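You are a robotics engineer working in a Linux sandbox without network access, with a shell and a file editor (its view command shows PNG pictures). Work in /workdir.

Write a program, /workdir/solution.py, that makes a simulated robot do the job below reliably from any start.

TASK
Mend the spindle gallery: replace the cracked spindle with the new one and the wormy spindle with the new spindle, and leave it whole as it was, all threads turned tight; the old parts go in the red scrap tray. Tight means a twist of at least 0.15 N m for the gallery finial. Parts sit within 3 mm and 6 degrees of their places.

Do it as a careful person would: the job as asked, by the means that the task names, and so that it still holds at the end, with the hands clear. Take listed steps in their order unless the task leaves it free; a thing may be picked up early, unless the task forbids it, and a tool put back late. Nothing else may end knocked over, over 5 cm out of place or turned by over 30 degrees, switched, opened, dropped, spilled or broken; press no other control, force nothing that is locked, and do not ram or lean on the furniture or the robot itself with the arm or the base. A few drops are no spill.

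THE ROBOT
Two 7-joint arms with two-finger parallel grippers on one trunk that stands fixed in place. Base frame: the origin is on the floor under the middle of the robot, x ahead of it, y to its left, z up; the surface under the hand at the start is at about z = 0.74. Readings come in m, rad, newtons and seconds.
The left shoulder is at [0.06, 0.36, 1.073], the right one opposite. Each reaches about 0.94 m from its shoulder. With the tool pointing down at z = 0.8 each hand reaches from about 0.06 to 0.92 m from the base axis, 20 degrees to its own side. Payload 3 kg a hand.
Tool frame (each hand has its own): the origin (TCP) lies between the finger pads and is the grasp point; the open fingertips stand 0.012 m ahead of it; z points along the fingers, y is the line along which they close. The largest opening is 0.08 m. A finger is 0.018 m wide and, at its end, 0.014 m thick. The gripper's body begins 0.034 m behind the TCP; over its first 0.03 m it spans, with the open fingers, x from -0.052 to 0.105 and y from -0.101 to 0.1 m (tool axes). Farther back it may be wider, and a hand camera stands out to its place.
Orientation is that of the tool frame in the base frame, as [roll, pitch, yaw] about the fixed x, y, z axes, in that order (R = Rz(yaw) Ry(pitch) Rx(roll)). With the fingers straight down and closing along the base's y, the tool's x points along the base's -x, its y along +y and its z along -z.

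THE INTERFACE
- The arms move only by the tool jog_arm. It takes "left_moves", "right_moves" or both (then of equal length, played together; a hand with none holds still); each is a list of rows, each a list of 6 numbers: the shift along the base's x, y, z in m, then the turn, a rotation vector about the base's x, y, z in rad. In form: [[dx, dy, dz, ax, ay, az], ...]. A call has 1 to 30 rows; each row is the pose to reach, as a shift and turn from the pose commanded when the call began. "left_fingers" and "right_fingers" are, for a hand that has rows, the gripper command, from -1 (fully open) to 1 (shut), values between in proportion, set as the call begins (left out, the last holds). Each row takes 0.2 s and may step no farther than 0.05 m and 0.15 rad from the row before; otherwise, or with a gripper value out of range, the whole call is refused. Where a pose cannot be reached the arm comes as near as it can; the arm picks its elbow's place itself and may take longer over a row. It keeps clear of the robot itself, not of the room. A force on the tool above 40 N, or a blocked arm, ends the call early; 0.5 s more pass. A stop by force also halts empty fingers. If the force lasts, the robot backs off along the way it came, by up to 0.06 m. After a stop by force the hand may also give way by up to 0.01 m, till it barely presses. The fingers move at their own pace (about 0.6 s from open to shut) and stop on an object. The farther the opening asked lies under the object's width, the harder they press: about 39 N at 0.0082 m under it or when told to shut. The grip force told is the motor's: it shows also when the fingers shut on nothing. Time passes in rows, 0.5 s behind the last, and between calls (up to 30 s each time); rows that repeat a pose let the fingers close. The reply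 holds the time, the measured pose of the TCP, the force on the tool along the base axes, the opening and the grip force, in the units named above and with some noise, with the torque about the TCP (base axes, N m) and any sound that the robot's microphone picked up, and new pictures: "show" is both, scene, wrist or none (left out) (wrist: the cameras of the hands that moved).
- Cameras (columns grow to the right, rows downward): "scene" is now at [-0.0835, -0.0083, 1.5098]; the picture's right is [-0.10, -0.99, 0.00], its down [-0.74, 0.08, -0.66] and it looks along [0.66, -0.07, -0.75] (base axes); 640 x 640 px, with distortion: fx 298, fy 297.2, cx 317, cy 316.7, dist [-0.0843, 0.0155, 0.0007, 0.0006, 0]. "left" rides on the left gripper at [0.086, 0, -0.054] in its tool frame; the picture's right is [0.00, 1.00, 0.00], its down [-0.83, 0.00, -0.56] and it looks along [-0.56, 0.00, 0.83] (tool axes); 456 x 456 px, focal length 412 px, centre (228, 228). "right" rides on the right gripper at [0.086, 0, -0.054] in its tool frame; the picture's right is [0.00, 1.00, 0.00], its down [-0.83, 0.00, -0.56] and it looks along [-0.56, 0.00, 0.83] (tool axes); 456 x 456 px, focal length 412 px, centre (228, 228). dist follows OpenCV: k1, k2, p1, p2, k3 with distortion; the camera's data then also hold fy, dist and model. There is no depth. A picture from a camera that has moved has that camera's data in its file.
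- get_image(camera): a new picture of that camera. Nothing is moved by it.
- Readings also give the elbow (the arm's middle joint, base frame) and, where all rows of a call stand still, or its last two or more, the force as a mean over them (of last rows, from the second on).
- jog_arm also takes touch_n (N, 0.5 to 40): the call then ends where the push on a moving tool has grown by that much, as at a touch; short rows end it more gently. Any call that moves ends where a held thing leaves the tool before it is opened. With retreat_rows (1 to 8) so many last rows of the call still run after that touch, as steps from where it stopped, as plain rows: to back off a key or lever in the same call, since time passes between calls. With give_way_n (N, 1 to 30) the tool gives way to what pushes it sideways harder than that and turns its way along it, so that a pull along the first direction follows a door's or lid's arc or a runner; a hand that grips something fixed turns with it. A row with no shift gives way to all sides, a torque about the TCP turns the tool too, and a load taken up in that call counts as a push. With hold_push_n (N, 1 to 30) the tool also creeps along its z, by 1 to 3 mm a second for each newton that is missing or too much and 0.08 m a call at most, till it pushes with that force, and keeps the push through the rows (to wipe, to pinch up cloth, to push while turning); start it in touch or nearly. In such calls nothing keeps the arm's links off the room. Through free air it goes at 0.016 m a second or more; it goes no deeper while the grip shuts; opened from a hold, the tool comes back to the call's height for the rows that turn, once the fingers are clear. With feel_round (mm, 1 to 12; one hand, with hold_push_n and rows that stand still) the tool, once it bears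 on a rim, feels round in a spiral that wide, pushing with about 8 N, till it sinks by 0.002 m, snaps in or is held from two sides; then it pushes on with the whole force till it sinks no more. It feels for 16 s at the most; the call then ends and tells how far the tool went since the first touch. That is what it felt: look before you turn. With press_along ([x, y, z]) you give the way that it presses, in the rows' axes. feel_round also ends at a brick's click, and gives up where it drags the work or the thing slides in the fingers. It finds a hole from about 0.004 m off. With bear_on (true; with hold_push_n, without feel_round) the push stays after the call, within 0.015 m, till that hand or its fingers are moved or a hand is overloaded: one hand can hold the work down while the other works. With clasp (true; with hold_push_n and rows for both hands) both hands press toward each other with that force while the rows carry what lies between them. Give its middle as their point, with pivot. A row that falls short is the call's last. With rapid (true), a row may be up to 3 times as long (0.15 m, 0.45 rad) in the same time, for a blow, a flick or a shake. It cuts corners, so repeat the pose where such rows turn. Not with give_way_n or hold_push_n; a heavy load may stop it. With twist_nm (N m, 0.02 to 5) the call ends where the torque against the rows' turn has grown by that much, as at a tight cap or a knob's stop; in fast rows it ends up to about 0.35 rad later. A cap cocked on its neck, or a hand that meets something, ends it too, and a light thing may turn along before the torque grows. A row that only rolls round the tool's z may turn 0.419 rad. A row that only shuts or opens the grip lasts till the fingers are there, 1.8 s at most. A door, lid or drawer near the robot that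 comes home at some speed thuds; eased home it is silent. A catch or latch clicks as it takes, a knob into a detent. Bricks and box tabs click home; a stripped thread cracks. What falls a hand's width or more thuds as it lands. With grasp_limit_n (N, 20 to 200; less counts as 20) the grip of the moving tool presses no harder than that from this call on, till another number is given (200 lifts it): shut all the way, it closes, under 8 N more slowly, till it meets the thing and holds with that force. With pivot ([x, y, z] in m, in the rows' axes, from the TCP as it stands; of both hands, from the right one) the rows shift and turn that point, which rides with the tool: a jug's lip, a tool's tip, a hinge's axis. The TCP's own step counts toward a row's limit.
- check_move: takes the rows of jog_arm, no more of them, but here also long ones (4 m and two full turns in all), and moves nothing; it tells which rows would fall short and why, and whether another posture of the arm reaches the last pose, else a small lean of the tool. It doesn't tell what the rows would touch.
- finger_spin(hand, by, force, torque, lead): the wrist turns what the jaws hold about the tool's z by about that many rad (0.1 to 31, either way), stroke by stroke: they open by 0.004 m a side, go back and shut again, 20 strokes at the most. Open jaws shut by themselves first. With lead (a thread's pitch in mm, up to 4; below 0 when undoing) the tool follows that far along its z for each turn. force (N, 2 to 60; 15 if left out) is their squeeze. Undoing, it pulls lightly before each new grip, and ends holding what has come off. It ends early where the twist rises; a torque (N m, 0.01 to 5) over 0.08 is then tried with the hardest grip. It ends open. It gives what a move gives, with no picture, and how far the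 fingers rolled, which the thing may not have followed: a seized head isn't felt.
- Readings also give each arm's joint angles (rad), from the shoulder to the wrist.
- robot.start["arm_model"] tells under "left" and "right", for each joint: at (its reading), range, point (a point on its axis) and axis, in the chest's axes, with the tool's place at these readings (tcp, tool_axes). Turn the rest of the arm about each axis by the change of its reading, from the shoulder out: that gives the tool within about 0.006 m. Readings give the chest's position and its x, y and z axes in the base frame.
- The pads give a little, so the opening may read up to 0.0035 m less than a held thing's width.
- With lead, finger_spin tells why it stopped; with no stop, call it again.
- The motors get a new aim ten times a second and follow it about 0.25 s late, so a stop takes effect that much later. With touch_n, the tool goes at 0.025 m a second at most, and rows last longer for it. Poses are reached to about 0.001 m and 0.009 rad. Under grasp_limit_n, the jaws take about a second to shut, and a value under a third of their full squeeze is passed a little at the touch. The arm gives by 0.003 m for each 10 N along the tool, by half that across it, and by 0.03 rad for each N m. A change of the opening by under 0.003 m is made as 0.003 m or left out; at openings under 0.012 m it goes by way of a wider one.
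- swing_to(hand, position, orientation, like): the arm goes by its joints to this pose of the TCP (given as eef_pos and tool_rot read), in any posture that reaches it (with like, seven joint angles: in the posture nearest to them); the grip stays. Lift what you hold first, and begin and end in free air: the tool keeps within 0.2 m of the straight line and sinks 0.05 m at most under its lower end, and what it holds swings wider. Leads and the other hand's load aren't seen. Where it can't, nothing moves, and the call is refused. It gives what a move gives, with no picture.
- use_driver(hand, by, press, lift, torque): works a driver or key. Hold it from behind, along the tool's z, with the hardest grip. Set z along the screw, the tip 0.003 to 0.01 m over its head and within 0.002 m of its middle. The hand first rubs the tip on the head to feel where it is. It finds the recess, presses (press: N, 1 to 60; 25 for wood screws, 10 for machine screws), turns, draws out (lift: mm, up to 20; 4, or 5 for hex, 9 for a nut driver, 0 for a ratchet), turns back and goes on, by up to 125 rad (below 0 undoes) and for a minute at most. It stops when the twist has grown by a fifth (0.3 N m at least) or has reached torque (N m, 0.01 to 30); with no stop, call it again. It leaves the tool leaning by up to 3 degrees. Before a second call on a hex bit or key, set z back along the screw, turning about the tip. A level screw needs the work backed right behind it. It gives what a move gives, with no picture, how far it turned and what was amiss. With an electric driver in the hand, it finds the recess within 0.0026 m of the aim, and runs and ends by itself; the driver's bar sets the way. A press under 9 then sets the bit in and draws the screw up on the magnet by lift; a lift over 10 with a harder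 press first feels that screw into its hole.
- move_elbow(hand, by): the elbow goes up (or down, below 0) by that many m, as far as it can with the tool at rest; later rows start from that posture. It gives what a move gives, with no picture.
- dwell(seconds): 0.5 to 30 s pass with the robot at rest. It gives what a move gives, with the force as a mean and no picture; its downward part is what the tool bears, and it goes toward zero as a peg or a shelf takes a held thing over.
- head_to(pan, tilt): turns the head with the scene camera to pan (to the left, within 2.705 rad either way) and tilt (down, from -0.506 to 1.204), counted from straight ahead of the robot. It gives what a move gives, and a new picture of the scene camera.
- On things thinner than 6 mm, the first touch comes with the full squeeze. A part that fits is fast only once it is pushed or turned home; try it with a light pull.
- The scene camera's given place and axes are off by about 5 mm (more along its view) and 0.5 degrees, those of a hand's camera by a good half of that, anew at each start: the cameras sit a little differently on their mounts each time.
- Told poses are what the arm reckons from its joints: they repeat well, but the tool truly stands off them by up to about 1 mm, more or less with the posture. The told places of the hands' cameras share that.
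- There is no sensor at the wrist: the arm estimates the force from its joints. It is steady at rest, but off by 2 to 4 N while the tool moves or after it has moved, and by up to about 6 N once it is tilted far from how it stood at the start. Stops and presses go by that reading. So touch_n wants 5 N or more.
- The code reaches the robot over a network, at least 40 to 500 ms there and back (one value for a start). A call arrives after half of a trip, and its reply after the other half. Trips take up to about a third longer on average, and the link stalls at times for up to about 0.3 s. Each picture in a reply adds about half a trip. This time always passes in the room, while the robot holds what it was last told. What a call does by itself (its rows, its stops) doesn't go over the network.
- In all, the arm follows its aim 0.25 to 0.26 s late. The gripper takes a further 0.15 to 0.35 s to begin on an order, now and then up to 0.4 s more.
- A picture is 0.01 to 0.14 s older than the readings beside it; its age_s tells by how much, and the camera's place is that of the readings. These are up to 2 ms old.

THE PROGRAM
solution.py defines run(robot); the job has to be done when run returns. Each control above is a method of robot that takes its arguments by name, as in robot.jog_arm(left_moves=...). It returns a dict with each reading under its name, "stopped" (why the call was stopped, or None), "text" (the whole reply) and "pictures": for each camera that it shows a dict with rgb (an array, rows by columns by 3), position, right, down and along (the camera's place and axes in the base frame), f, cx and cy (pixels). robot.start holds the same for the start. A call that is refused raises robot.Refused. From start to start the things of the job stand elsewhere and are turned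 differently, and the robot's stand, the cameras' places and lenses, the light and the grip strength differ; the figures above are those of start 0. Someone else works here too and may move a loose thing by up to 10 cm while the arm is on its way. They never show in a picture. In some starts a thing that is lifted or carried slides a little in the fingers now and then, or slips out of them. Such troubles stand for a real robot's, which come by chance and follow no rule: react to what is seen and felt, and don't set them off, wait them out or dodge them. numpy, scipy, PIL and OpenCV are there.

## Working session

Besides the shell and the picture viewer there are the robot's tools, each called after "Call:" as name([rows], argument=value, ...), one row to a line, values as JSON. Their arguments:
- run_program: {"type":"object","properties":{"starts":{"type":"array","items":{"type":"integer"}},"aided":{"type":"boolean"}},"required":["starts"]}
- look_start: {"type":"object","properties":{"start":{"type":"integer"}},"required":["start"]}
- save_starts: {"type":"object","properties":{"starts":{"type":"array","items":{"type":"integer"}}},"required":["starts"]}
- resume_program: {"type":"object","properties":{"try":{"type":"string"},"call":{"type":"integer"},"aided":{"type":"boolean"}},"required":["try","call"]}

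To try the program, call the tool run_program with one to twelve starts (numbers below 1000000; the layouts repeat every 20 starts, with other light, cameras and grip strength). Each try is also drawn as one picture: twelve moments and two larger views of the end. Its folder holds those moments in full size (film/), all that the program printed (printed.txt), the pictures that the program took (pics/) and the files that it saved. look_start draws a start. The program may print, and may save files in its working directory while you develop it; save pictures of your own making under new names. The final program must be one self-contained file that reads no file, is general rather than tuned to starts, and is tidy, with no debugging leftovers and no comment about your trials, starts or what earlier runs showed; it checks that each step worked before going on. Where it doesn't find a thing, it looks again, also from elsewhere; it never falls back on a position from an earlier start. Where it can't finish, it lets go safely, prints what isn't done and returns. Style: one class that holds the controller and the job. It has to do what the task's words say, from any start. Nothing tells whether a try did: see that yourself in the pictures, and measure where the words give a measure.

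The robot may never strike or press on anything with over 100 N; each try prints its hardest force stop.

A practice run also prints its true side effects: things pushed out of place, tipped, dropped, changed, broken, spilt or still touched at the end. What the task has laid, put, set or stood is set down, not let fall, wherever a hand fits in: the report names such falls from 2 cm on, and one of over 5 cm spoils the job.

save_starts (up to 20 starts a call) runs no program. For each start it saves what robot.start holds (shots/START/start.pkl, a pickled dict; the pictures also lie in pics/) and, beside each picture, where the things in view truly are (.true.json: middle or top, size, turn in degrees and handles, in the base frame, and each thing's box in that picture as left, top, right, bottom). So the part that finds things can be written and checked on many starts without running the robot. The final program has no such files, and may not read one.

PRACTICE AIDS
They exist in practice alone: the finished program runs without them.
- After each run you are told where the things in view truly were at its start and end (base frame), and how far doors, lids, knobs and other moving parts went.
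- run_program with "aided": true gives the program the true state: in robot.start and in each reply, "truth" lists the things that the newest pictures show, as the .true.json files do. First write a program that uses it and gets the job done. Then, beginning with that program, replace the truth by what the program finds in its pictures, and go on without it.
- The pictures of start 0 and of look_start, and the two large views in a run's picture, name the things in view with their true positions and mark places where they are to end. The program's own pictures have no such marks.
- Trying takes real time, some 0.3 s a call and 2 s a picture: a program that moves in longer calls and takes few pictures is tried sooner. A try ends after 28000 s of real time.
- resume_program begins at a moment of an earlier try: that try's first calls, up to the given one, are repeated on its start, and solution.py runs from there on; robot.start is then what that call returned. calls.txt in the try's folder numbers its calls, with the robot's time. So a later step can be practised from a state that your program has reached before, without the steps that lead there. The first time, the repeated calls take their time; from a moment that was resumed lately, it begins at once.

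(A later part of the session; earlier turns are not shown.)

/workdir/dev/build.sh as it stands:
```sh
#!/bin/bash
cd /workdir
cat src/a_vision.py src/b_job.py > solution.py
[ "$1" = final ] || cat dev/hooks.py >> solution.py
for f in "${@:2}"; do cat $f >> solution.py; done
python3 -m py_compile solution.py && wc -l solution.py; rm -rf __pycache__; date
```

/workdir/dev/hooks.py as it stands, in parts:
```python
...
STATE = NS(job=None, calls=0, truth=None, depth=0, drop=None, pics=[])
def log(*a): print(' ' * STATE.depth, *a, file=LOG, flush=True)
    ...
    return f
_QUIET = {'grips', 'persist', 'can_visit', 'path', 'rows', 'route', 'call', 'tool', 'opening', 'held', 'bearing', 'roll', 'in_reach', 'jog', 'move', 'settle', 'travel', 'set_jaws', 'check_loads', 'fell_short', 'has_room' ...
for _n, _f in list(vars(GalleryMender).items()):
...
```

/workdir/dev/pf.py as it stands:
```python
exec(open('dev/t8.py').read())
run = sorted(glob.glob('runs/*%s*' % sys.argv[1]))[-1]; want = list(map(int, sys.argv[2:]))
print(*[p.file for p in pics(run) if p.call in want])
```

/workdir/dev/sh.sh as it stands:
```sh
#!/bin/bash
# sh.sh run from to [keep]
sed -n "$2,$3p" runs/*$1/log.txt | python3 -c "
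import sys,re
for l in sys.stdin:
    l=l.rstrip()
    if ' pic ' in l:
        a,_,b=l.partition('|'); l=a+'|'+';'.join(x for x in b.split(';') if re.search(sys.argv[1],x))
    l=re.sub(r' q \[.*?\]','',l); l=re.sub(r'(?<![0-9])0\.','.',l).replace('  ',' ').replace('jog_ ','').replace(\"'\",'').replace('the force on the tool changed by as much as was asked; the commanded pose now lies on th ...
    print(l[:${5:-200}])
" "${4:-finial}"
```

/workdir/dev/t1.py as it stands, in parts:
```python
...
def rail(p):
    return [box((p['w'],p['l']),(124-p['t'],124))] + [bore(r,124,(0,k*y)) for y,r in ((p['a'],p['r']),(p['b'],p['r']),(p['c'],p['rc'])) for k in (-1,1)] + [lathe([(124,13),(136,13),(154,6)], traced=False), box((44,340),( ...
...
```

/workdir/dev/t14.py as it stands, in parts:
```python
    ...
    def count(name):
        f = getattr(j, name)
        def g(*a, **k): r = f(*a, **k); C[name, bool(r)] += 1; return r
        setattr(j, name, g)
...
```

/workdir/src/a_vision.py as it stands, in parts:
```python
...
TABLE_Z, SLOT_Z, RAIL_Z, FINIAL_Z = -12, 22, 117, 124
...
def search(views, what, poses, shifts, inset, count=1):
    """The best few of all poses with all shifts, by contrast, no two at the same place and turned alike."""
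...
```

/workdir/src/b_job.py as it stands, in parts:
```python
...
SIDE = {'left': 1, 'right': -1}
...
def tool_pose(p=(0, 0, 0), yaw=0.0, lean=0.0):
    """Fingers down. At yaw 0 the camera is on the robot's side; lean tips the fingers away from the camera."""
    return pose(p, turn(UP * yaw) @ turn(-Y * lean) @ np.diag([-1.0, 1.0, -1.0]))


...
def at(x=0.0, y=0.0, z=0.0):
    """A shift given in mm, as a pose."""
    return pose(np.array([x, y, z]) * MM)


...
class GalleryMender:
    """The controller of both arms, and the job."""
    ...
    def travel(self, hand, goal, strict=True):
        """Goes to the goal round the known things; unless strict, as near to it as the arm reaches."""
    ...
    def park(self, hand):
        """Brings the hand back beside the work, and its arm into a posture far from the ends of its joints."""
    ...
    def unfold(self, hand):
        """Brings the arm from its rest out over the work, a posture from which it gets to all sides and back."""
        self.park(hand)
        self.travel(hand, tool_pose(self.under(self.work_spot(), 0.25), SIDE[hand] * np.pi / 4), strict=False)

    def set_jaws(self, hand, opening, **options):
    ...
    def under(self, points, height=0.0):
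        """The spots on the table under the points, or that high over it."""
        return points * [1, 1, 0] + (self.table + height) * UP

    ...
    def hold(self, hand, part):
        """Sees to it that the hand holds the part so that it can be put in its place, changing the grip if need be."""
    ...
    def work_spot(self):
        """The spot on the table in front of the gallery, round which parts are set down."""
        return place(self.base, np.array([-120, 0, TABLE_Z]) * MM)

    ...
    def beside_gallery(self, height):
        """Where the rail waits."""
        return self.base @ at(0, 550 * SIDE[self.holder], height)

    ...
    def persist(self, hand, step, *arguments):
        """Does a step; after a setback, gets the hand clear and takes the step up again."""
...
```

```bash
cd /workdir && python3 - <<'E'
s=open('src/b_job.py').read()
def rep(a,b):
    global s
    assert s.count(a)==1,(s.count(a),a)
    s=s.replace(a,b)
rep("""        self.travel(hand, tool_pose(self.under(self.work_spot(), 0.25), SIDE[hand] * np.pi / 4), strict=False)
""","""        self.travel(hand, self.base @ at(z=FINIAL_Z + 70) @ tool_pose(), strict=False)
""")
rep("out over the work, a posture","out over the gallery, a posture")
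open('src/b_job.py','w').write(s)
h=open('dev/hooks.py').read()
h=h.replace("'fell_short', ","'fell_short', 'wound_up', ")
open('dev/hooks.py','w').write(h)
E
cat > dev/x_rail.py <<'E'

_persist = GalleryMender.persist
def _p(self, hand, step, *a):
    STATE.step = step.__name__
    return _persist(self, hand, step, *a)
GalleryMender.persist = _p
def _short_job(self):
    self.persist(None, self.survey)
    self.persist(self.fitter, self.examine)
    self.persist(self.holder, self.prepare)
    self.persist(self.holder, self.remove_finial)
    self.persist(self.holder, self.remove_rail)
    h = self.holder
    if STATE.flip:
        self.hold(h, self.rail)
        for k in range(6):
            self.park(h)
            self.travel(h, self.beside_gallery(RAIL_Z + 40) @ at(0, -10 * k) @ self.rail.grip, strict=False)
            if abs(self.now[h + '_joint angles'][0]) > 1.9: print('flipped', k); break
    self.persist(self.holder, self.refit_rail)
    self.persist(self.holder, self.refit_finial)
    self.undone = []
_mend = _short_job
_run = run
def run(robot):
    rng = np.random.default_rng(int(np.asarray(robot.start['pictures']['scene']['rgb']).sum()))
    STATE.flip = rng.random() < 0.5
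    plan = {'remove_rail': [rng.uniform(0.45, 0.7)], 'refit_finial': [rng.uniform(0.06, 0.25)]}
    if STATE.flip: plan.pop('remove_rail')
    print('plan', {str(k): round(v[0], 2) for k, v in plan.items()})
    STATE.drop = lambda part: plan.get(STATE.step)
    _run(robot)
E
python3 - <<'E'
import json,glob
for s in range(1000,1020):
    f=glob.glob(f'/workdir/shots/{s}/pics/*scene*.true.json')[0]
    d=json.load(open(f)); d=d if isinstance(d,list) else d.get('things',d)
    print(s%20,[ (o.get('centre')) for o in d if o['name'] in('gallery base',)],end='; ')
E
dev/build.sh dev dev/x_rail.py
```

```text
0 [[0.67, -0.005, 0.817]]; 1 [[0.67, -0.055, 0.817]]; 2 [[0.72, -0.105, 0.817]]; 3 [[0.67, -0.055, 0.817]]; 4 [[0.62, 0.045, 0.817]]; 5 [[0.77, -0.055, 0.817]]; 6 [[0.67, -0.005, 0.817]]; 7 [[0.67, -0.055, 0.817]]; 8 [[0.62, -0.055, 0.817]]; 9 [[0.72, -0.055, 0.817]]; 10 [[0.62, -0.005, 0.817]]; 11 [[0.67, -0.055, 0.817]]; 12 [[0.67, -0.105, 0.817]]; 13 [[0.62, -0.005, 0.817]]; 14 [[0.67, 0.045, 0.817]]; 15 []; 16 [[0.67, -0.055, 0.817]]; 17 [[0.67, 0.045, 0.817]]; 18 [[0.67, -0.055, 0.817]]; 19 [[0.62, -0.005, 0.817]]; 1833 solution.py
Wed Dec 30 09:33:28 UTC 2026
```

Call:
run_program(starts=[85,65,45,25,82,89,88,61], aided=true)

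```text
start 85: the program ran to its end; ended at 766 s after 273 calls; force stops 0; side effects: none; picture: runs/032_start85/film.png
truly, at the start (base frame, m): spindle middle [0.615, 0.135, 0.808], turned -90.0 degrees; spindle middle [0.77, -0.003, 0.818], turned -90.0 degrees; spindle middle [0.615, 0.075, 0.808], turned -90.0 degrees; spindle middle [0.77, -0.157, 0.818], turned -90.0 degrees; top rail middle [0.77, -0.055, 0.869], turned -90.0 degrees; gallery finial middle [0.77, -0.055, 0.891], turned -90.0 degrees; cracked spindle middle [0.77, 0.047, 0.818], turned -90.0 degrees; wormy spindle middle [0.77, -0.107, 0.818], turned -90.0 degrees; scrap tray top [0.629, -0.16, 0.744], turned 94.0 degrees; red scrap tray middle [0.629, -0.16, 0.757], turned 94.0 degrees; red tape gun middle [0.714, 0.384, 0.769], turned 10.0 degrees; gallery base middle [0.77, -0.055, 0.817], turned -90.0 degrees
truly, at the end (base frame, m): spindle middle [0.615, 0.135, 0.808], turned -90.0 degrees; spindle middle [0.769, -0.003, 0.818], turned -90.0 degrees; spindle middle [0.615, 0.075, 0.808], turned -90.0 degrees; spindle middle [0.77, -0.157, 0.818], turned -92.0 degrees; top rail middle [0.77, -0.054, 0.869], turned -90.0 degrees; gallery finial middle [0.769, -0.055, 0.891], turned 148.0 degrees; cracked spindle middle [0.77, 0.047, 0.818], turned -90.0 degrees; wormy spindle middle [0.77, -0.107, 0.818], turned -89.0 degrees; scrap tray top [0.629, -0.16, 0.744], turned 94.0 degrees; gallery base middle [0.769, -0.055, 0.817], turned -90.0 degrees; red scrap tray middle [0.629, -0.16, 0.757], turned 94.0 degrees; spindle gallery leaflet middle [1.023, -0.066, 0.873], turned -99.0 degrees; brown carton right bottom flap middle [0.592, 0.605, 0.745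], turned to -0.0 degrees (shut 90.0, open 0.0); brown carton back bottom flap middle [0.588, 0.635, 0.751], turned to 0.0 degrees (shut 90.0, open 0.0)
truly, parts that move: brown carton right bottom flap turns from 90 (shut) to 0 (open) degrees: -0 at the start, -0 to -0 on the way, -0 at the end; brown carton back bottom flap turns from 90 (shut) to 0 (open) degrees: 0 at the start, 0 to 0 on the way, 0 at the end
plan {'remove_rail': 0.66, 'refit_finial': 0.08}
Setback: the top rail slipped out of the right hand.
Setback: the finial slipped out of the right hand.
The gallery is mended.

start 65: the program ran to its end; ended at 1020 s after 361 calls; force stops 0; side effects: gallery rail was dropped, not set down; gallery finial was dropped, not set down; picture: runs/032_start65/film.png
truly, at the start (base frame, m): spindle middle [0.615, 0.135, 0.808], turned -90.0 degrees; spindle middle [0.77, -0.003, 0.818], turned -90.0 degrees; spindle middle [0.615, 0.075, 0.808], turned -90.0 degrees; spindle middle [0.77, -0.157, 0.818], turned -90.0 degrees; top rail middle [0.77, -0.055, 0.869], turned -90.0 degrees; gallery finial middle [0.77, -0.055, 0.891], turned -90.0 degrees; cracked spindle middle [0.77, 0.047, 0.818], turned -90.0 degrees; wormy spindle middle [0.77, -0.107, 0.818], turned -90.0 degrees; scrap tray top [0.629, -0.161, 0.744], turned 94.0 degrees; red scrap tray middle [0.629, -0.161, 0.757], turned 94.0 degrees; red tape gun middle [0.714, 0.384, 0.769], turned 10.0 degrees; gallery base middle [0.77, -0.055, 0.817], turned -90.0 degrees
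truly, at the end (base frame, m): spindle middle [0.615, 0.135, 0.808], turned -90.0 degrees; spindle middle [0.771, -0.004, 0.818], turned -90.0 degrees; spindle middle [0.615, 0.075, 0.808], turned -90.0 degrees; spindle middle [0.769, -0.158, 0.818], turned -87.0 degrees; top rail middle [0.771, -0.056, 0.869], turned -90.0 degrees; gallery finial middle [0.77, -0.056, 0.891], turned -150.0 degrees; cracked spindle middle [0.77, 0.046, 0.818], turned -91.0 degrees; wormy spindle middle [0.77, -0.108, 0.818], turned -88.0 degrees; scrap tray top [0.644, -0.195, 0.759], turned -3.0 degrees; gallery base middle [0.77, -0.056, 0.817], turned -90.0 degrees; red scrap tray middle [0.642, -0.195, 0.772], turned -3.0 degrees; spindle gallery leaflet middle [1.023, -0.066, 0.873], turned -99.0 degrees; brown carton right bottom flap middle [0.593, 0.605, 0.745], turned to -0.0 degrees (shut 90.0, open 0.0); brown carton back bottom flap middle [0.589, 0.635, 0.751], turned to 0.0 degrees (shut 90.0, open 0.0)
truly, parts that move: brown carton right bottom flap turns from 90 (shut) to 0 (open) degrees: -0 at the start, -0 to -0 on the way, -0 at the end; brown carton back bottom flap turns from 90 (shut) to 0 (open) degrees: 0 at the start, 0 to 0 on the way, 0 at the end
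plan {'remove_rail': 0.6, 'refit_finial': 0.2}
Setback: the top rail slipped out of the right hand.
Setback: the finial slipped out of the right hand.
The gallery is mended.

start 45: the program ran to its end; ended at 1762 s after 584 calls; force stops 0; side effects: none; picture: runs/032_start45/film.png
truly, at the start (base frame, m): spindle middle [0.615, 0.135, 0.808], turned -90.0 degrees; spindle middle [0.77, -0.003, 0.818], turned -90.0 degrees; spindle middle [0.615, 0.075, 0.808], turned -90.0 degrees; spindle middle [0.77, -0.157, 0.818], turned -90.0 degrees; top rail middle [0.77, -0.055, 0.869], turned -90.0 degrees; gallery finial middle [0.77, -0.055, 0.891], turned -90.0 degrees; cracked spindle middle [0.77, 0.047, 0.818], turned -90.0 degrees; wormy spindle middle [0.77, -0.107, 0.818], turned -90.0 degrees; scrap tray top [0.629, -0.161, 0.744], turned 94.0 degrees; red scrap tray middle [0.629, -0.161, 0.757], turned 94.0 degrees; red tape gun middle [0.714, 0.384, 0.769], turned 10.0 degrees; gallery base middle [0.77, -0.055, 0.817], turned -90.0 degrees
truly, at the end (base frame, m): spindle middle [0.615, 0.135, 0.808], turned -90.0 degrees; spindle middle [0.769, -0.003, 0.818], turned -90.0 degrees; spindle middle [0.615, 0.075, 0.808], turned -90.0 degrees; spindle middle [0.769, -0.157, 0.818], turned -90.0 degrees; top rail middle [0.769, -0.054, 0.869], turned -90.0 degrees; gallery finial middle [0.595, -0.049, 0.751], turned 59.0 degrees; cracked spindle middle [0.769, 0.047, 0.818], turned -90.0 degrees; wormy spindle middle [0.769, -0.107, 0.818], turned -90.0 degrees; scrap tray top [0.629, -0.161, 0.744], turned 94.0 degrees; brown carton right bottom flap middle [0.593, 0.605, 0.745], turned to -0.0 degrees (shut 90.0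, open 0.0); brown carton back bottom flap middle [0.589, 0.635, 0.751], turned to 0.0 degrees (shut 90.0, open 0.0)
truly, parts that move: brown carton right bottom flap turns from 90 (shut) to 0 (open) degrees: -0 at the start, -0 to -0 on the way, -0 at the end; brown carton back bottom flap turns from 90 (shut) to 0 (open) degrees: 0 at the start, 0 to 0 on the way, 0 at the end
plan {'refit_finial': 0.18}
flipped 3
Setback: the right hand did not get through (out of reach).
Setback: the finial slipped out of the right hand.
Setback: there is no getting at the finial where it lies.
Setback: there is no getting at the finial where it lies.
Setback: there is no getting at the finial where it lies.
Setback: there is no getting at the finial where it lies.
Setback: there is no getting at the finial where it lies.
Setback: there is no getting at the finial where it lies.
Setback: there is no getting at the finial where it lies.
Giving up: too many setbacks in one step.
Not done: the cracked spindle is not in the tray; the cracked spindle is not replaced; the wormy spindle is not in the tray; the wormy spindle is not replaced.

start 25: the program ran to its end; ended at 872 s after 299 calls; force stops 0; side effects: none; picture: runs/032_start25/film.png
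truly, at the start (base frame, m): spindle middle [0.615, 0.135, 0.808], turned -90.0 degrees; spindle middle [0.77, -0.003, 0.818], turned -90.0 degrees; spindle middle [0.615, 0.075, 0.808], turned -90.0 degrees; spindle middle [0.77, -0.157, 0.818], turned -90.0 degrees; top rail middle [0.77, -0.055, 0.869], turned -90.0 degrees; gallery finial middle [0.77, -0.055, 0.891], turned -90.0 degrees; cracked spindle middle [0.77, 0.047, 0.818], turned -90.0 degrees; wormy spindle middle [0.77, -0.107, 0.818], turned -90.0 degrees; scrap tray top [0.629, -0.16, 0.744], turned 94.0 degrees; red scrap tray middle [0.629, -0.16, 0.757], turned 94.0 degrees; red tape gun middle [0.714, 0.384, 0.769], turned 10.0 degrees; gallery base middle [0.77, -0.055, 0.817], turned -90.0 degrees
truly, at the end (base frame, m): spindle middle [0.615, 0.135, 0.808], turned -90.0 degrees; spindle middle [0.77, -0.004, 0.818], turned -90.0 degrees; spindle middle [0.615, 0.075, 0.808], turned -90.0 degrees; spindle middle [0.77, -0.158, 0.818], turned -90.0 degrees; top rail middle [0.77, -0.056, 0.869], turned -90.0 degrees; gallery finial middle [0.77, -0.055, 0.891], turned 16.0 degrees; cracked spindle middle [0.77, 0.046, 0.818], turned -91.0 degrees; wormy spindle middle [0.77, -0.108, 0.818], turned -90.0 degrees; scrap tray top [0.629, -0.161, 0.744], turned 94.0 degrees; gallery base middle [0.77, -0.055, 0.817], turned -90.0 degrees; red scrap tray middle [0.629, -0.161, 0.757], turned 94.0 degrees; spindle gallery leaflet middle [1.023, -0.066, 0.873], turned -99.0 degrees; brown carton back bottom flap middle [0.588, 0.635, 0.751], turned to 0.0 degrees (shut 90.0, open 0.0)
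truly, parts that move: brown carton right bottom flap turns from 90 (shut) to 0 (open) degrees: -0 at the start, -0 to -0 on the way, -0 at the end; brown carton back bottom flap turns from 90 (shut) to 0 (open) degrees: 0 at the start, 0 to 0 on the way, 0 at the end
plan {'refit_finial': 0.21}
flipped 4
Setback: the right hand did not get through (out of reach).
Setback: the finial slipped out of the right hand.
The gallery is mended.

start 82: the program ran to its end; ended at 872 s after 277 calls; force stops 0; side effects: none; picture: runs/032_start82/film.png
truly, at the start (base frame, m): spindle middle [0.565, 0.085, 0.808], turned -90.0 degrees; spindle middle [0.72, -0.053, 0.818], turned -90.0 degrees; spindle middle [0.565, 0.025, 0.808], turned -90.0 degrees; spindle middle [0.72, -0.207, 0.818], turned -90.0 degrees; top rail middle [0.72, -0.105, 0.869], turned -90.0 degrees; gallery finial middle [0.72, -0.105, 0.891], turned -90.0 degrees; cracked spindle middle [0.72, -0.003, 0.818], turned -90.0 degrees; wormy spindle middle [0.72, -0.157, 0.818], turned -90.0 degrees; scrap tray top [0.557, -0.152, 0.744], turned 167.0 degrees; red scrap tray middle [0.557, -0.152, 0.757], turned 167.0 degrees; gallery base middle [0.72, -0.105, 0.817], turned -90.0 degrees; red tape gun middle [0.664, 0.334, 0.769], turned 10.0 degrees
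truly, at the end (base frame, m): spindle middle [0.565, 0.085, 0.808], turned -90.0 degrees; spindle middle [0.72, -0.053, 0.818], turned -91.0 degrees; spindle middle [0.565, 0.025, 0.808], turned -90.0 degrees; spindle middle [0.719, -0.208, 0.818], turned -90.0 degrees; top rail middle [0.721, -0.106, 0.869], turned -90.0 degrees; gallery finial middle [0.72, -0.105, 0.891], turned -33.0 degrees; cracked spindle middle [0.72, -0.004, 0.818], turned -91.0 degrees; wormy spindle middle [0.719, -0.157, 0.818], turned -90.0 degrees; scrap tray top [0.557, -0.152, 0.744], turned 167.0 degrees; gallery base middle [0.72, -0.105, 0.817], turned -90.0 degrees; red scrap tray middle [0.557, -0.152, 0.757], turned 167.0 degrees; spindle gallery leaflet middle [0.975, -0.107, 0.873], turned -94.0 degrees; brown carton right bottom flap middle [0.543, 0.555, 0.745], turned to -0.0 degrees (shut 90.0, open 0.0); brown carton back bottom flap middle [0.539, 0.585, 0.751], turned to 0.0 degrees (shut 90.0, open 0.0); red tape gun middle [0.664, 0.334, 0.769], turned 10.0 degrees; brown carton back wall middle [0.63, 0.585, 0.751], turned to 178.0 degrees (shut 90.0, open 0.0)
truly, parts that move: brown carton right bottom flap turns from 90 (shut) to 0 (open) degrees: -0 at the start, -0 to -0 on the way, -0 at the end; brown carton back bottom flap turns from 90 (shut) to 0 (open) degrees: 0 at the start, 0 to 0 on the way, 0 at the end; brown carton back wall turns from 90 (shut) to 0 (open) degrees: 178 at the start, 178 to 178 on the way, 178 at the end
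plan {'remove_rail': 0.46, 'refit_finial': 0.06}
Setback: the top rail slipped out of the right hand.
Setback: the finial slipped out of the right hand.
The gallery is mended.

start 89: the program ran to its end; ended at 795 s after 259 calls; force stops 0; side effects: none; picture: runs/032_start89/film.png
truly, at the start (base frame, m): spindle middle [0.565, 0.135, 0.808], turned -90.0 degrees; spindle middle [0.72, -0.003, 0.818], turned -90.0 degrees; spindle middle [0.565, 0.075, 0.808], turned -90.0 degrees; spindle middle [0.72, -0.157, 0.818], turned -90.0 degrees; top rail middle [0.72, -0.055, 0.869], turned -90.0 degrees; gallery finial middle [0.72, -0.055, 0.891], turned -90.0 degrees; cracked spindle middle [0.72, 0.047, 0.818], turned -90.0 degrees; wormy spindle middle [0.72, -0.107, 0.818], turned -90.0 degrees; scrap tray top [0.579, -0.224, 0.744], turned -79.0 degrees; red scrap tray middle [0.579, -0.224, 0.757], turned -79.0 degrees; gallery base middle [0.72, -0.055, 0.817], turned -90.0 degrees; red tape gun middle [0.664, 0.384, 0.769], turned 10.0 degrees
truly, at the end (base frame, m): spindle middle [0.565, 0.135, 0.808], turned -90.0 degrees; spindle middle [0.719, -0.003, 0.818], turned -87.0 degrees; spindle middle [0.565, 0.075, 0.808], turned -90.0 degrees; spindle middle [0.719, -0.157, 0.818], turned -85.0 degrees; top rail middle [0.72, -0.055, 0.869], turned -90.0 degrees; gallery finial middle [0.719, -0.055, 0.891], turned -162.0 degrees; cracked spindle middle [0.719, 0.047, 0.818], turned -89.0 degrees; wormy spindle middle [0.719, -0.108, 0.818], turned -83.0 degrees; scrap tray top [0.579, -0.224, 0.744], turned -79.0 degrees; gallery base middle [0.719, -0.055, 0.817], turned -90.0 degrees; spindle gallery leaflet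 middle [0.963, 0.027, 0.873], turned -96.0 degrees; red scrap tray middle [0.579, -0.224, 0.757], turned -79.0 degrees; brown carton right bottom flap middle [0.542, 0.605, 0.745], turned to -0.0 degrees (shut 90.0, open 0.0); red tape gun middle [0.664, 0.384, 0.769], turned 10.0 degrees; brown carton back bottom flap middle [0.538, 0.635, 0.751], turned to 0.0 degrees (shut 90.0, open 0.0)
truly, parts that move: brown carton right bottom flap turns from 90 (shut) to 0 (open) degrees: -0 at the start, -0 to -0 on the way, -0 at the end; brown carton back bottom flap turns from 90 (shut) to 0 (open) degrees: 0 at the start, 0 to 0 on the way, 0 at the end
plan {'refit_finial': 0.14}
flipped 1
Setback: the finial slipped out of the right hand.
The gallery is mended.

start 88: the program ran to its end; ended at 931 s after 316 calls; force stops 0; side effects: none; picture: runs/032_start88/film.png
truly, at the start (base frame, m): spindle middle [0.465, 0.135, 0.808], turned -90.0 degrees; spindle middle [0.62, -0.003, 0.818], turned -90.0 degrees; spindle middle [0.465, 0.075, 0.808], turned -90.0 degrees; spindle middle [0.62, -0.157, 0.818], turned -90.0 degrees; top rail middle [0.62, -0.055, 0.869], turned -90.0 degrees; gallery finial middle [0.62, -0.055, 0.891], turned -90.0 degrees; cracked spindle middle [0.62, 0.047, 0.818], turned -90.0 degrees; wormy spindle middle [0.62, -0.107, 0.818], turned -90.0 degrees; scrap tray top [0.451, -0.178, 0.744], turned -84.0 degrees; red tape gun middle [0.564, 0.384, 0.769], turned 10.0 degrees; red scrap tray middle [0.451, -0.178, 0.757], turned -84.0 degrees; gallery base middle [0.62, -0.055, 0.817], turned -90.0 degrees
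truly, at the end (base frame, m): spindle middle [0.465, 0.135, 0.808], turned -90.0 degrees; spindle middle [0.62, -0.003, 0.818], turned -93.0 degrees; spindle middle [0.465, 0.075, 0.808], turned -90.0 degrees; spindle middle [0.62, -0.157, 0.818], turned -87.0 degrees; top rail middle [0.619, -0.054, 0.869], turned -90.0 degrees; gallery finial middle [0.62, -0.054, 0.891], turned -125.0 degrees; cracked spindle middle [0.62, 0.047, 0.818], turned -97.0 degrees; wormy spindle middle [0.62, -0.107, 0.818], turned -89.0 degrees; scrap tray top [0.451, -0.178, 0.744], turned -84.0 degrees; gallery base middle [0.62, -0.054, 0.817], turned -90.0 degrees; spindle gallery leaflet middle [0.869, -0.079, 0.873], turned -86.0 degrees; red scrap tray middle [0.451, -0.178, 0.757], turned -84.0 degrees; red tape gun middle [0.564, 0.384, 0.769], turned 10.0 degrees; brown carton back bottom flap middle [0.438, 0.635, 0.751], turned to 0.0 degrees (shut 90.0, open 0.0); brown carton back wall middle [0.53, 0.635, 0.751], turned to 178.0 degrees (shut 90.0, open 0.0)
truly, parts that move: brown carton right bottom flap turns from 90 (shut) to 0 (open) degrees: -0 at the start, -0 to -0 on the way, -0 at the end; brown carton back bottom flap turns from 90 (shut) to 0 (open) degrees: 0 at the start, 0 to 0 on the way, 0 at the end; brown carton back wall turns from 90 (shut) to 0 (open) degrees: 178 at the start, 178 to 178 on the way, 178 at the end
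plan {'remove_rail': 0.66, 'refit_finial': 0.19}
Setback: the top rail slipped out of the right hand.
Setback: the finial slipped out of the right hand.
The gallery is mended.

start 61: the program ran to its end; ended at 813 s after 272 calls; force stops 0; side effects: none; picture: runs/032_start61/film.png
truly, at the start (base frame, m): spindle middle [0.515, 0.135, 0.808], turned -90.0 degrees; spindle middle [0.67, -0.003, 0.818], turned -90.0 degrees; spindle middle [0.515, 0.075, 0.808], turned -90.0 degrees; spindle middle [0.67, -0.157, 0.818], turned -90.0 degrees; top rail middle [0.67, -0.055, 0.869], turned -90.0 degrees; gallery finial middle [0.67, -0.055, 0.891], turned -90.0 degrees; cracked spindle middle [0.67, 0.047, 0.818], turned -90.0 degrees; wormy spindle middle [0.67, -0.107, 0.818], turned -90.0 degrees; scrap tray top [0.512, -0.159, 0.744], turned -85.0 degrees; red tape gun middle [0.614, 0.384, 0.769], turned 10.0 degrees; red scrap tray middle [0.512, -0.159, 0.757], turned -85.0 degrees; gallery base middle [0.67, -0.055, 0.817], turned -90.0 degrees
truly, at the end (base frame, m): spindle middle [0.515, 0.135, 0.808], turned -90.0 degrees; spindle middle [0.67, -0.004, 0.818], turned -91.0 degrees; spindle middle [0.515, 0.075, 0.808], turned -90.0 degrees; spindle middle [0.669, -0.158, 0.818], turned -91.0 degrees; top rail middle [0.67, -0.055, 0.869], turned -90.0 degrees; gallery finial middle [0.67, -0.056, 0.891], turned 149.0 degrees; cracked spindle middle [0.671, 0.046, 0.818], turned -90.0 degrees; wormy spindle middle [0.67, -0.108, 0.818], turned -90.0 degrees; scrap tray top [0.512, -0.159, 0.744], turned -85.0 degrees; gallery base middle [0.67, -0.056, 0.817], turned -90.0 degrees; spindle gallery leaflet middle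 [0.867, -0.08, 0.873], turned -102.0 degrees; red scrap tray middle [0.512, -0.159, 0.757], turned -85.0 degrees; red tape gun middle [0.614, 0.384, 0.769], turned 10.0 degrees; brown carton right bottom flap middle [0.493, 0.605, 0.745], turned to -0.0 degrees (shut 90.0, open 0.0); brown carton back bottom flap middle [0.489, 0.635, 0.751], turned to 0.0 degrees (shut 90.0, open 0.0); brown carton back wall middle [0.58, 0.635, 0.751], turned to 178.0 degrees (shut 90.0, open 0.0)
truly, parts that move: brown carton right bottom flap turns from 90 (shut) to 0 (open) degrees: -0 at the start, -0 to -0 on the way, -0 at the end; brown carton back bottom flap turns from 90 (shut) to 0 (open) degrees: 0 at the start, 0 to 0 on the way, 0 at the end; brown carton right wall turns from 90 (shut) to 0 (open) degrees: 2 at the start, 2 to 2 on the way, 2 at the end; brown carton back wall turns from 90 (shut) to 0 (open) degrees: 178 at the start, 178 to 178 on the way, 178 at the end
plan {'refit_finial': 0.09}
Setback: the finial slipped out of the right hand.
The gallery is mended.
```

```bash
cd /workdir && grep -n "red scrap" runs/032_start65/log.txt | sed -E 's/^([0-9]+): *(#[0-9]+ pic [a-z]+).*(red scrap[^;]*).*/\1 \2 \3/' | awk '{k=$5 $6 $7 $8 $9 $10 $11 $12; if (k!=p) print; p=k}' | head -20; grep -n " > \(find\|shove\|lay_aside\|stand_fin\|grasp\)\| < \(find\|plan \|free_place\|stand_fin\)\|XX\|DROP" runs/032_start65/log.txt | cut -c1-160
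```

```text
16 #8 pic left red scrap tray [0.629, -0.161, 0.757] y94 t0
514 #251 pic right red scrap tray [0.642, -0.195, 0.772] y-3 t9
204:    > grasp right finial <[0.    0.    0.014] h180.0 t180.0>
215:  > lay_aside right
217:   < free_place <[ 0.6295 -0.0165  0.755 ] h-105.0 t180.0>
240:  > grasp right top rail <[0.    0.    0.003] h-90.0 t180.0>
246:  DROP top rail <[ 0.771  -0.6057  0.909 ] h0.2 t0.1>
249:  XX remove_rail the top rail slipped out of the right hand
256:     > find right top rail
283:     < find <[ 0.7701 -0.6056  0.7468] h-179.9 t179.0>
289:     < plan <[ 0.7701 -0.6056  0.7558] h-89.9 t180.0> cost 0.24 lean 1.57 open 0.045 [ 0.    -0.     0.009]
304:     > grasp right top rail <[-0.0002 -0.0002  0.0092] h-90.1 t180.0>
398:     < plan <[ 0.6297 -0.0158  0.754 ] h-105.0 t180.0> cost 0.18 lean -0.00 open 0.037 [0.    0.    0.014]
409:     > grasp right finial <[-0.     -0.0002  0.0139] h179.7 t179.9>
413:   DROP finial <[ 0.7058 -0.0383  0.8722] h34.6 t0.3>
416:   XX start_finial the finial slipped out of the right hand
420:   > find right finial
462:   < find <[ 0.6523 -0.0502  0.7567] h179.8 t115.4>
478:     < plan <[ 0.6568 -0.0504  0.7576] h177.5 t180.0> cost 2.12 lean 2.01 open 0.037 [-0.0027  0.      0.0037]
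489:     > grasp right finial <[-0.0027 -0.      0.0036] h0.6 t64.6>
492:    > stand_finial_up right
506:    < stand_finial_up True
508:     > find right finial
538:     < find <[ 0.6099 -0.0299  0.7525] h-2.0 t91.5>
545:     > shove_clear right finial <[ 0.6099 -0.0299  0.7525] h-2.0 t91.5>
557:     > find right finial
588:     < find <[ 0.5597 -0.0309  0.7565] h-0.1 t117.0>
594:     < plan <[ 0.5532 -0.0308  0.7565] h-1.3 t137.0> cost 1.72 lean 1.29 open 0.037 [-0.0029  0.      0.0058]
606:     > grasp right finial <[-0.0029  0.0002  0.0057] h-179.8 t106.0>
609:    > stand_finial_up right
622:    < stand_finial_up True
624:     > find right finial
655:     < find <[ 0.7697 -0.1345  0.8767] h0.0 t0.0>
662:     < plan <[ 0.7697 -0.1345  0.8937] h-120.0 t180.0> cost 0.24 lean -0.00 open 0.037 [0.    0.    0.017]
672:     > grasp right finial <[0.0001 0.0001 0.0165] h-179.9 t179.9>
```

```bash
cd /workdir && grep -n " > \(find\|shove\|lay_aside\|stand_fin\|grasp\)\| < \(find\|plan \|free_place\|stand_fin\)\|XX\|DROP" runs/032_start45/log.txt | cut -c1-160
```

```text
235:    > grasp right finial <[0.    0.    0.014] h180.0 t180.0>
246:  > lay_aside right
248:   < free_place <[ 0.629  -0.0157  0.7552] h-105.0 t180.0>
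270:  > grasp right top rail <[0.    0.    0.003] h-90.0 t180.0>
338:   XX lower_rail the right hand did not get through (out of reach)
435:     < plan <[ 0.6292 -0.0162  0.7542] h-105.0 t180.0> cost 0.18 lean -0.00 open 0.037 [0.    0.    0.014]
450:     > grasp right finial <[-0.0005 -0.001   0.0147] h-180.0 t179.7>
454:   DROP finial <[ 0.6922 -0.0336  0.8643] h41.1 t0.2>
457:   XX start_finial the finial slipped out of the right hand
461:   > find right finial
495:   < find <[ 0.6067 -0.0521  0.7553] h0.1 t111.0>
511:     > shove_clear right finial <[ 0.6067 -0.0521  0.7553] h0.1 t111.0>
513:       XX plan_shove there is no getting at the finial where it lies
517:   > find right finial
803:   < find <[ 0.5959 -0.0597  0.7398] h60.0 t48.0>
819:     > shove_clear right finial <[ 0.5959 -0.0597  0.7398] h60.0 t48.0>
821:       XX plan_shove there is no getting at the finial where it lies
825:   > find right finial
923:   < find <[ 0.5887 -0.0564  0.7423] h29.8 t48.8>
940:     > shove_clear right finial <[ 0.5887 -0.0564  0.7423] h29.8 t48.8>
942:       XX plan_shove there is no getting at the finial where it lies
946:   > find right finial
1200:   < find <[ 0.605  -0.0511  0.7553] h0.0 t122.6>
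1217:     > shove_clear right finial <[ 0.605  -0.0511  0.7553] h0.0 t122.6>
1219:       XX plan_shove there is no getting at the finial where it lies
1223:   > find right finial
1525:   < find <[ 0.5958 -0.0597  0.7394] h60.0 t48.4>
1541:     > shove_clear right finial <[ 0.5958 -0.0597  0.7394] h60.0 t48.4>
1543:       XX plan_shove there is no getting at the finial where it lies
1547:   > find right finial
1865:   < find <[ 0.6053 -0.0518  0.7561] h-0.3 t120.1>
1881:     > shove_clear right finial <[ 0.6053 -0.0518  0.7561] h-0.3 t120.1>
1883:       XX plan_shove there is no getting at the finial where it lies
1887:   > find right finial
2219:   < find <[ 0.5905 -0.0612  0.7428] h60.0 t46.0>
2235:     > shove_clear right finial <[ 0.5905 -0.0612  0.7428] h60.0 t46.0>
2237:       XX plan_shove there is no getting at the finial where it lies
```

```bash
cd /workdir && sed -n 440,456p runs/032_start65/log.txt | grep " pic " | cut -c1-60 | head -3; grep -E " pic " runs/032_start65/log.txt | sed -E 's/^ *(#[0-9]+ pic [a-z]+).*(red scrap[^;]*).*/\1 \2/' | grep -E "^#2[2-5]" ; dev/sh.sh 032_start65 478 508 "scrap|finial" 220; python3 dev/pf.py 032_start65 235 236 237 238 251 252
```

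```text
#221 pic right red scrap tray [0.629, -0.161, 0.757] y94 t0
#223 pic right red scrap tray [0.629, -0.161, 0.757] y94 t0
#225 pic right red scrap tray [0.629, -0.161, 0.757] y94 t0
#232 pic right red scrap tray [0.629, -0.161, 0.757] y94 t0
#251 pic right red scrap tray [0.642, -0.195, 0.772] y-3 t9
#253 pic right red scrap tray [0.642, -0.195, 0.772] y-3 t9
#255 pic right red scrap tray [0.642, -0.195, 0.772] y-3 t9
#257 pic right red scrap tray [0.642, -0.195, 0.772] y-3 t9
   < plan <[ .6568 -.0504 .7576] h177.5 t180.0> cost 2.12 lean 2.01 open .037 [-.0027 .   .0037]
    #229 609.2s r n1 {right_fingers: .07499999999999984} -> [.7684, -.0583, .9461] [-3.142, .0, -3.14] F [2.0, 1.9, -1.5] Tz .02 o .0374 .0
    #230 610.6s r n3 -> [.6556, -.0496, .9225] [-3.136, .004, 3.103] F [2.3, 1.2, -1.5] Tz .04 o .0374 .1
    #231 612.1s r n3 -> [.6574, -.0507, .8073] [3.138, -.002, 3.095] F [2.8, 1.1, -1.4] Tz .08 o .0374 .1
    #232 pic right | finial [.665, -.049, .751] y108 t115; red scrap tray [.629, -.161, .757] y94 t0
    fit gold <[ .6531 -.0501 .7557] h179.9 t115.3> s.64 c.90
   > come_down right <[ .6576 -.0503 .7576] h177.5 t180.0>
    #233 615.0s r n5 {touch_n: 7} -> [.658, -.0505, .7661] [3.138, .0, 3.093] F [1.5, .5, -1.1] Tz -.09 o .0374 .0
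    #234 616.7s r n5 {touch_n: 6} -> [.6576, -.0501, .7577] [-3.135, .0, 3.102] F [1.5, .4, -.7] Tz .02 o .0374 .0
   < come_down False
    #235 617.6s r n1 -> [.6575, -.0503, .7576] [3.138, .0, 3.093] F [1.3, .6, -.5] Tz .04 o .0374 .0
   > grasp right finial <[-.0027 -.   .0036] h.6 t64.6>
    #236 623.3s r n1 {right_fingers: 1.0, grasp_limit_n: 200} -> [.6575, -.0504, .7575] [3.136, -.002, 3.093] F [1.2, .4, -.8] Tz .03 o .0286 26.2
    #237 625.5s r n7 {touch_n: 20} -> [.6573, -.05, .7864] [3.133, .0, 3.093] F [.2, .0, -4.3] Tz -.06 o .0286 25.6
  > stand_finial_up right
    #238 check right hand would fall short: row 5, 6 (row 5: joint 6 at its end (1 is at the shoulder); short by .007 m and .244 rad; another posture of the arm reaches the last pose)
    #239 check right hand would fall short: row 5, 6 (row 5: joint 2, 5 at its end (1 is at the shoulder); short by .006 m and .262 rad; another posture of the arm reaches the last pose)
    #241 628.7s r n4 -> [.6573, -.0507, .8662] [3.135, .0, 3.093] F [2.0, .2, -3.1] Tz .03 o .0286 26.0
    #242 630.8s r n7 -> [.7687, -.1334, .938] [3.138, .002, 3.002] F [2.1, 1.2, -3.8] Tz .06 o .0285 26.0
    #243 634.1s r n13 -> [.7666, -.1326, .9285] [3.016, 1.51, 2.864] F [-3.3, .1, -1.7] Tz -.35 o .0285 25.9
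   > set_down right <[ .7686 -.1337 .8875] h171.6 t93.2>
   > come_down right <[ .7686 -.1337 .9025] h171.6 t93.2> .0350
     #244 635.5s r n2 {touch_n: 7} -> [.7659, -.1315, .9239] [2.941, 1.508, 2.789] F [1.4, 1.5, -2.1] Tz -.31 o .0285 25.7 !! stopped in row 2 (right hand): touch rows line, as far along as the tool got
   < come_down True
   > release right
     #245 636.6s r n1 {right_fingers: .025000000000000022} -> [.7663, -.1318, .9238] [2.957, 1.506, 2.803] F [.8, .8, -1.1] Tz -.4 o .0387 .4 !! heard: thud
    #246 638.3s r n5 -> [.766, -.1322, .9834] [2.966, 1.506, 2.814] F [.9, 1.8, -2.3] Tz -.45 o .0387 .5
    #247 641.7s r n13 -> [.7685, -.1332, .9584] [-3.138, .002, 2.997] F [.8, .9, -1.9] Tz -.01 o .0385 .1
  < stand_finial_up True
  > pick_up right finial
   > find right finial
runs/032_start65/pics/287_right.png
```

```bash
cd /workdir && cat > dev/t41.py <<'E'
import re,glob,collections
import numpy as np
C=collections.defaultdict(list)
for f in sorted(glob.glob('runs/0[123]*_start*/log.txt')):
    L=open(f).read().split('\n')
    for i,l in enumerate(L):
        m=re.match(r' *> grasp \w+ (\w+ ?\w*)',l)
        if m:
            o=re.search(r' o ([0-9.]+) ([0-9.]+)',L[i+1])
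            if o: C[m.group(1).split()[-1] if 'finial' not in m.group(1) else 'finial'].append((float(o.group(1))*1e3,f[5:-8]))
for k,v in C.items():
    v.sort(); a=np.array([x for x,_ in v]); print(k,len(v),np.percentile(a,[1,5,25,50,75,95,99]).round(1)); print('  ',[(round(x,1),f) for x,f in v[:6]],'\n  ',[(round(x,1),f) for x,f in v[-8:]])
E
python3 dev/t41.py; cat dev/st.py | head -60; sed -n 1,140p src/a_vision.py
```

```text
finial 280 [24.3 24.4 24.6 24.8 25.2 25.5 26.2]
   [(24.1, '030_start60'), (24.2, '022_start71'), (24.3, '019_start63'), (24.3, '022_start63'), (24.3, '023_start44'), (24.3, '030_start61')] 
   [(25.5, '018_start68'), (25.5, '019_start60'), (25.5, '022_start60'), (25.5, '022_start60'), (25.5, '031_start83'), (28.6, '032_start65'), (28.9, '022_start60'), (32.5, '022_start65')]
rail 143 [33.6 33.8 33.8 33.9 33.9 34.  34. ]
   [(14.1, '022_start67'), (33.6, '019_start69'), (33.6, '020_start69'), (33.6, '022_start61'), (33.7, '020_start60'), (33.7, '022_start60')] 
   [(34.0, '022_start67'), (34.0, '024_start73'), (34.0, '024_start73'), (34.0, '031_start86'), (34.0, '031_start89'), (34.0, '032_start25'), (34.0, '032_start89'), (34.1, '021_start51')]
spindle 406 [17.4 17.5 17.6 17.8 18.2 18.6 21.1]
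   [(17.3, '019_start60'), (17.3, '020_start60'), (17.4, '018_start71'), (17.4, '018_start71'), (17.4, '022_start71'), (17.4, '022_start71')] 
   [(20.0, '020_start63'), (20.8, '020_start63'), (21.1, '019_start63'), (21.1, '020_start67'), (21.3, '022_start71'), (21.3, '023_start62'), (21.4, '023_start51'), (22.4, '023_start62')]
"""rebuilds the job's state from a log, up to the first line that matches"""
exec(open('dev/t8.py').read())
import pickle, itertools
START = pickle.load(open('shots/0/start.pkl', 'rb'))
def P(txt):
    m = re.search(r'<\[(.*?)\] h(\S+) t(\S+?)>', txt); return np.array(m[1].split(), float), np.radians(float(m[2])), np.radians(float(m[3]))
def level(txt): p, h, t = P(txt); return V.pose(p, V.turn(V.UP * h))
def state(run, pat, k=1):
    run = sorted(glob.glob('runs/*%s*' % run))[-1]; lines = open(run + '/log.txt').read().split('\n')
    end = [i for i, l in enumerate(lines) if re.search(pat, l)][k - 1]; lines = lines[:end + 1]
    j = V.GalleryMender(V.NS(start=START, check_move=None)); j.holder, j.fitter = 'right', 'left'; j.can_visit = lambda *a: True
    j.rail.shaft = V.pose(R=np.array([-V.UP, -V.X, V.Y]).T); what = None; j.last = {}
    for l in lines:
        s = l.strip()
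        if s.startswith('< mount'): j.base = level(s); j.table = j.base[2, 3] - 0.012
        if s.startswith('> seek ') : what = 'tray' if 'scrap' in s else 'stand'
        if s.startswith('< seek <'): setattr(j, what, level(s))
        if s.startswith('> grasp'):
            if 'finial' in s: j.finial.home = False; j.finial.T = None
            if 'rail' in s: j.rail.home = False
        if s.startswith('> draw_spindle'):
            p = P(s)[0]
            if 'new' in s: j.stocked.remove(min(j.stocked, key=lambda y: np.linalg.norm(V.place(j.stand, [0, y * MM, 0.024]) - p)))
            else: j.filled.remove(102 if 'cracked' in s else -52)
        if s.startswith('> insert_spindle'): slot = int(s.split()[-1])
        if s.startswith('> release left') and 'slot' in dir() and slot and slot not in j.filled: j.filled.append(slot); slot = None
        m = re.search(r'finial (\[[^]]*\]) y\S+ t0', s)
        if m and ' pic ' in s and not j.finial.home and eval(m[1])[2] < 0.76: j.finial.T = V.pose(np.array(eval(m[1])) - [0, 0, 0.015])
        m = re.search(r'#(\d+)', s)
        if m: call = int(m[1])
        if s.startswith('< look_round'): upto = call
        if s.startswith('< find'): j.found = P(s)
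    ps = [p for p in pics(run) if p.call <= upto][-4:]
    j.table_views = [V.covered(view_of(p), j.obstacles()) for p in ps]; j.files = [p.file for p in ps]; j.truth = ps[-1].truth
    return j
def spindle_pose(p, h, t, near):
    return V.pose(p, V.turn(V.UP * h) @ V.turn(V.Y * t))
"""Mends the spindle gallery: swaps its cracked and its wormy spindle for the new ones.

One hand unscrews the finial and holds the top rail aside while the other changes the spindles.
Things are found by their colour and outline, and measured by fitting their shapes to the edges
in the pictures. Shapes are given in mm; everything else is in m and rad.
"""
import itertools
from contextlib import suppress
from types import SimpleNamespace as NS

import cv2
import numpy as np
from scipy.ndimage import gaussian_filter1d
from scipy.spatial.transform import Rotation

MM = 0.001
X, Y, UP = np.eye(3)


# ---------------------------------------------------------------- poses

def turn(vector):
    return Rotation.from_rotvec(vector).as_matrix()


def pose(p=(0, 0, 0), R=None):
    T = np.eye(4)
    T[:3, 3] = p
    if R is not None:
        T[:3, :3] = R
    return T


def nudge(T, d):
    """T shifted by d[:3] and turned by d[3:], both in its own axes."""
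    return T @ pose(d[:3], turn(d[3:]))


def place(T, points):
    return np.asarray(points, float) @ T[:3, :3].T + T[:3, 3]


def inverse(T):
    return pose(-T[:3, :3].T @ T[:3, 3], T[:3, :3].T)


def raised(T, height):
    return pose(UP * height) @ T


def apart(A, B):
    return float(np.linalg.norm(A[:3, 3] - B[:3, 3]))


def heading(T):
    return float(np.arctan2(T[1, 0], T[0, 0]))


def tilt(T):
    return float(np.arccos(np.clip(T[2, 2], -1, 1)))


def unit(v):
    return v / np.maximum(np.linalg.norm(v, axis=-1, keepdims=True), 1e-12)


def lattice(span, step, axes=(X, Y)):
    """Shifts on a square grid that reaches span along each of the axes, both ways."""
    line = np.arange(-round(span / step), round(span / step) + 1) * step
    return np.array(list(itertools.product(line, repeat=len(axes)))) @ np.array(axes)


def turned(T, angles, axis=UP):
    """Copies of pose T, turned on the spot by each of the angles."""
    return [pose(T[:3, 3], turn(axis * angle) @ T[:3, :3]) for angle in angles]


# ---------------------------------------------------------------- shapes

def box(size, z, at=(0, 0)):
    low = np.array([at[0] - size[0] / 2, at[1] - size[1] / 2, z[0]]) * MM
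    high = np.array([at[0] + size[0] / 2, at[1] + size[1] / 2, z[1]]) * MM
    return NS(kind='box', low=low, high=high)


def lathe(profile, at=(0, 0), lift=0):
    """A turned solid; the profile lists (height, radius) from the bottom up."""
    z, r = np.array(profile, float).T * MM
    z, at = z + lift * MM, np.array(at) * MM
    return NS(kind='lathe', z=z, r=r, at=at, low=np.r_[at - r.max(), z[0]], high=np.r_[at + r.max(), z[-1]])


def bore(radius, z, at=(0, 0)):
    return NS(kind='bore', r=radius * MM, z=z * MM, at=np.array(at) * MM)


def thing(tint, shapes, trim=(), screens=(), inset=1.5):
    """shapes have the tint, from inset within their outline on; trim is of another colour; screens only hide edges."""
    return NS(tint=tint, shapes=[*shapes, *trim], tinted=len(shapes), inset=inset * MM,
              solids=[s for s in (*shapes, *trim, *screens) if s.kind != 'bore'])


def hidden(solids, points, eye, skin=0.15 * MM):
    """Which points have one of the solids between them and the eye."""
    way = eye - points
    way[np.abs(way) < 1e-9] = 1e-9
    out = np.zeros(len(points), bool)
    for s in solids:
        a, b = (s.low + skin - points) / way, (s.high - skin - points) / way
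        enter = np.maximum(np.minimum(a, b).max(1), 0)
        leave = np.minimum(np.maximum(a, b).min(1), 1)
        hit = np.flatnonzero((enter < leave) & ~out)
        if s.kind == 'lathe' and len(hit):
            t = np.linspace(enter[hit], leave[hit], 40, axis=1)
            q = points[hit, None] + t[..., None] * way[hit, None]
            radius = np.linalg.norm(q[..., :2] - s.at, axis=2)
            hit = hit[(radius < np.interp(q[..., 2], s.z, s.r) - skin).any(1)]
        out[hit] = True
    return out


def ring(at, radius, z, gap):
    angle = np.linspace(0, 2 * np.pi, int(np.clip(2 * np.pi * radius / gap, 12, 64)), endpoint=False)
    out = np.c_[np.cos(angle), np.sin(angle), 0 * angle]
    return np.r_[at, z] + radius * out, np.cross(UP, out), out


def outline(s, eye, gap):
    """Yields (points, tangents, outward directions, is-silhouette) for the edges of a shape."""
    if s.kind == 'bore':
        points, tangents, out = ring(s.at, s.r, s.z, gap / 2)
        if eye[2] > s.z:
            yield points, tangents, -out, np.ones(len(points), bool)
    elif s.kind == 'box':
        axes = np.eye(3)
        for k, i, j in ((0, 1, 2), (1, 2, 0), (2, 0, 1)):
            count = max(2, int((s.high[k] - s.low[k]) / gap / 2))
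            along = np.linspace(s.low[k], s.high[k], count + 2)[1:-1]
            for (si, ci), (sj, cj) in itertools.product(((-1, s.low[i]), (1, s.high[i])),
                                                        ((-1, s.low[j]), (1, s.high[j]))):
```

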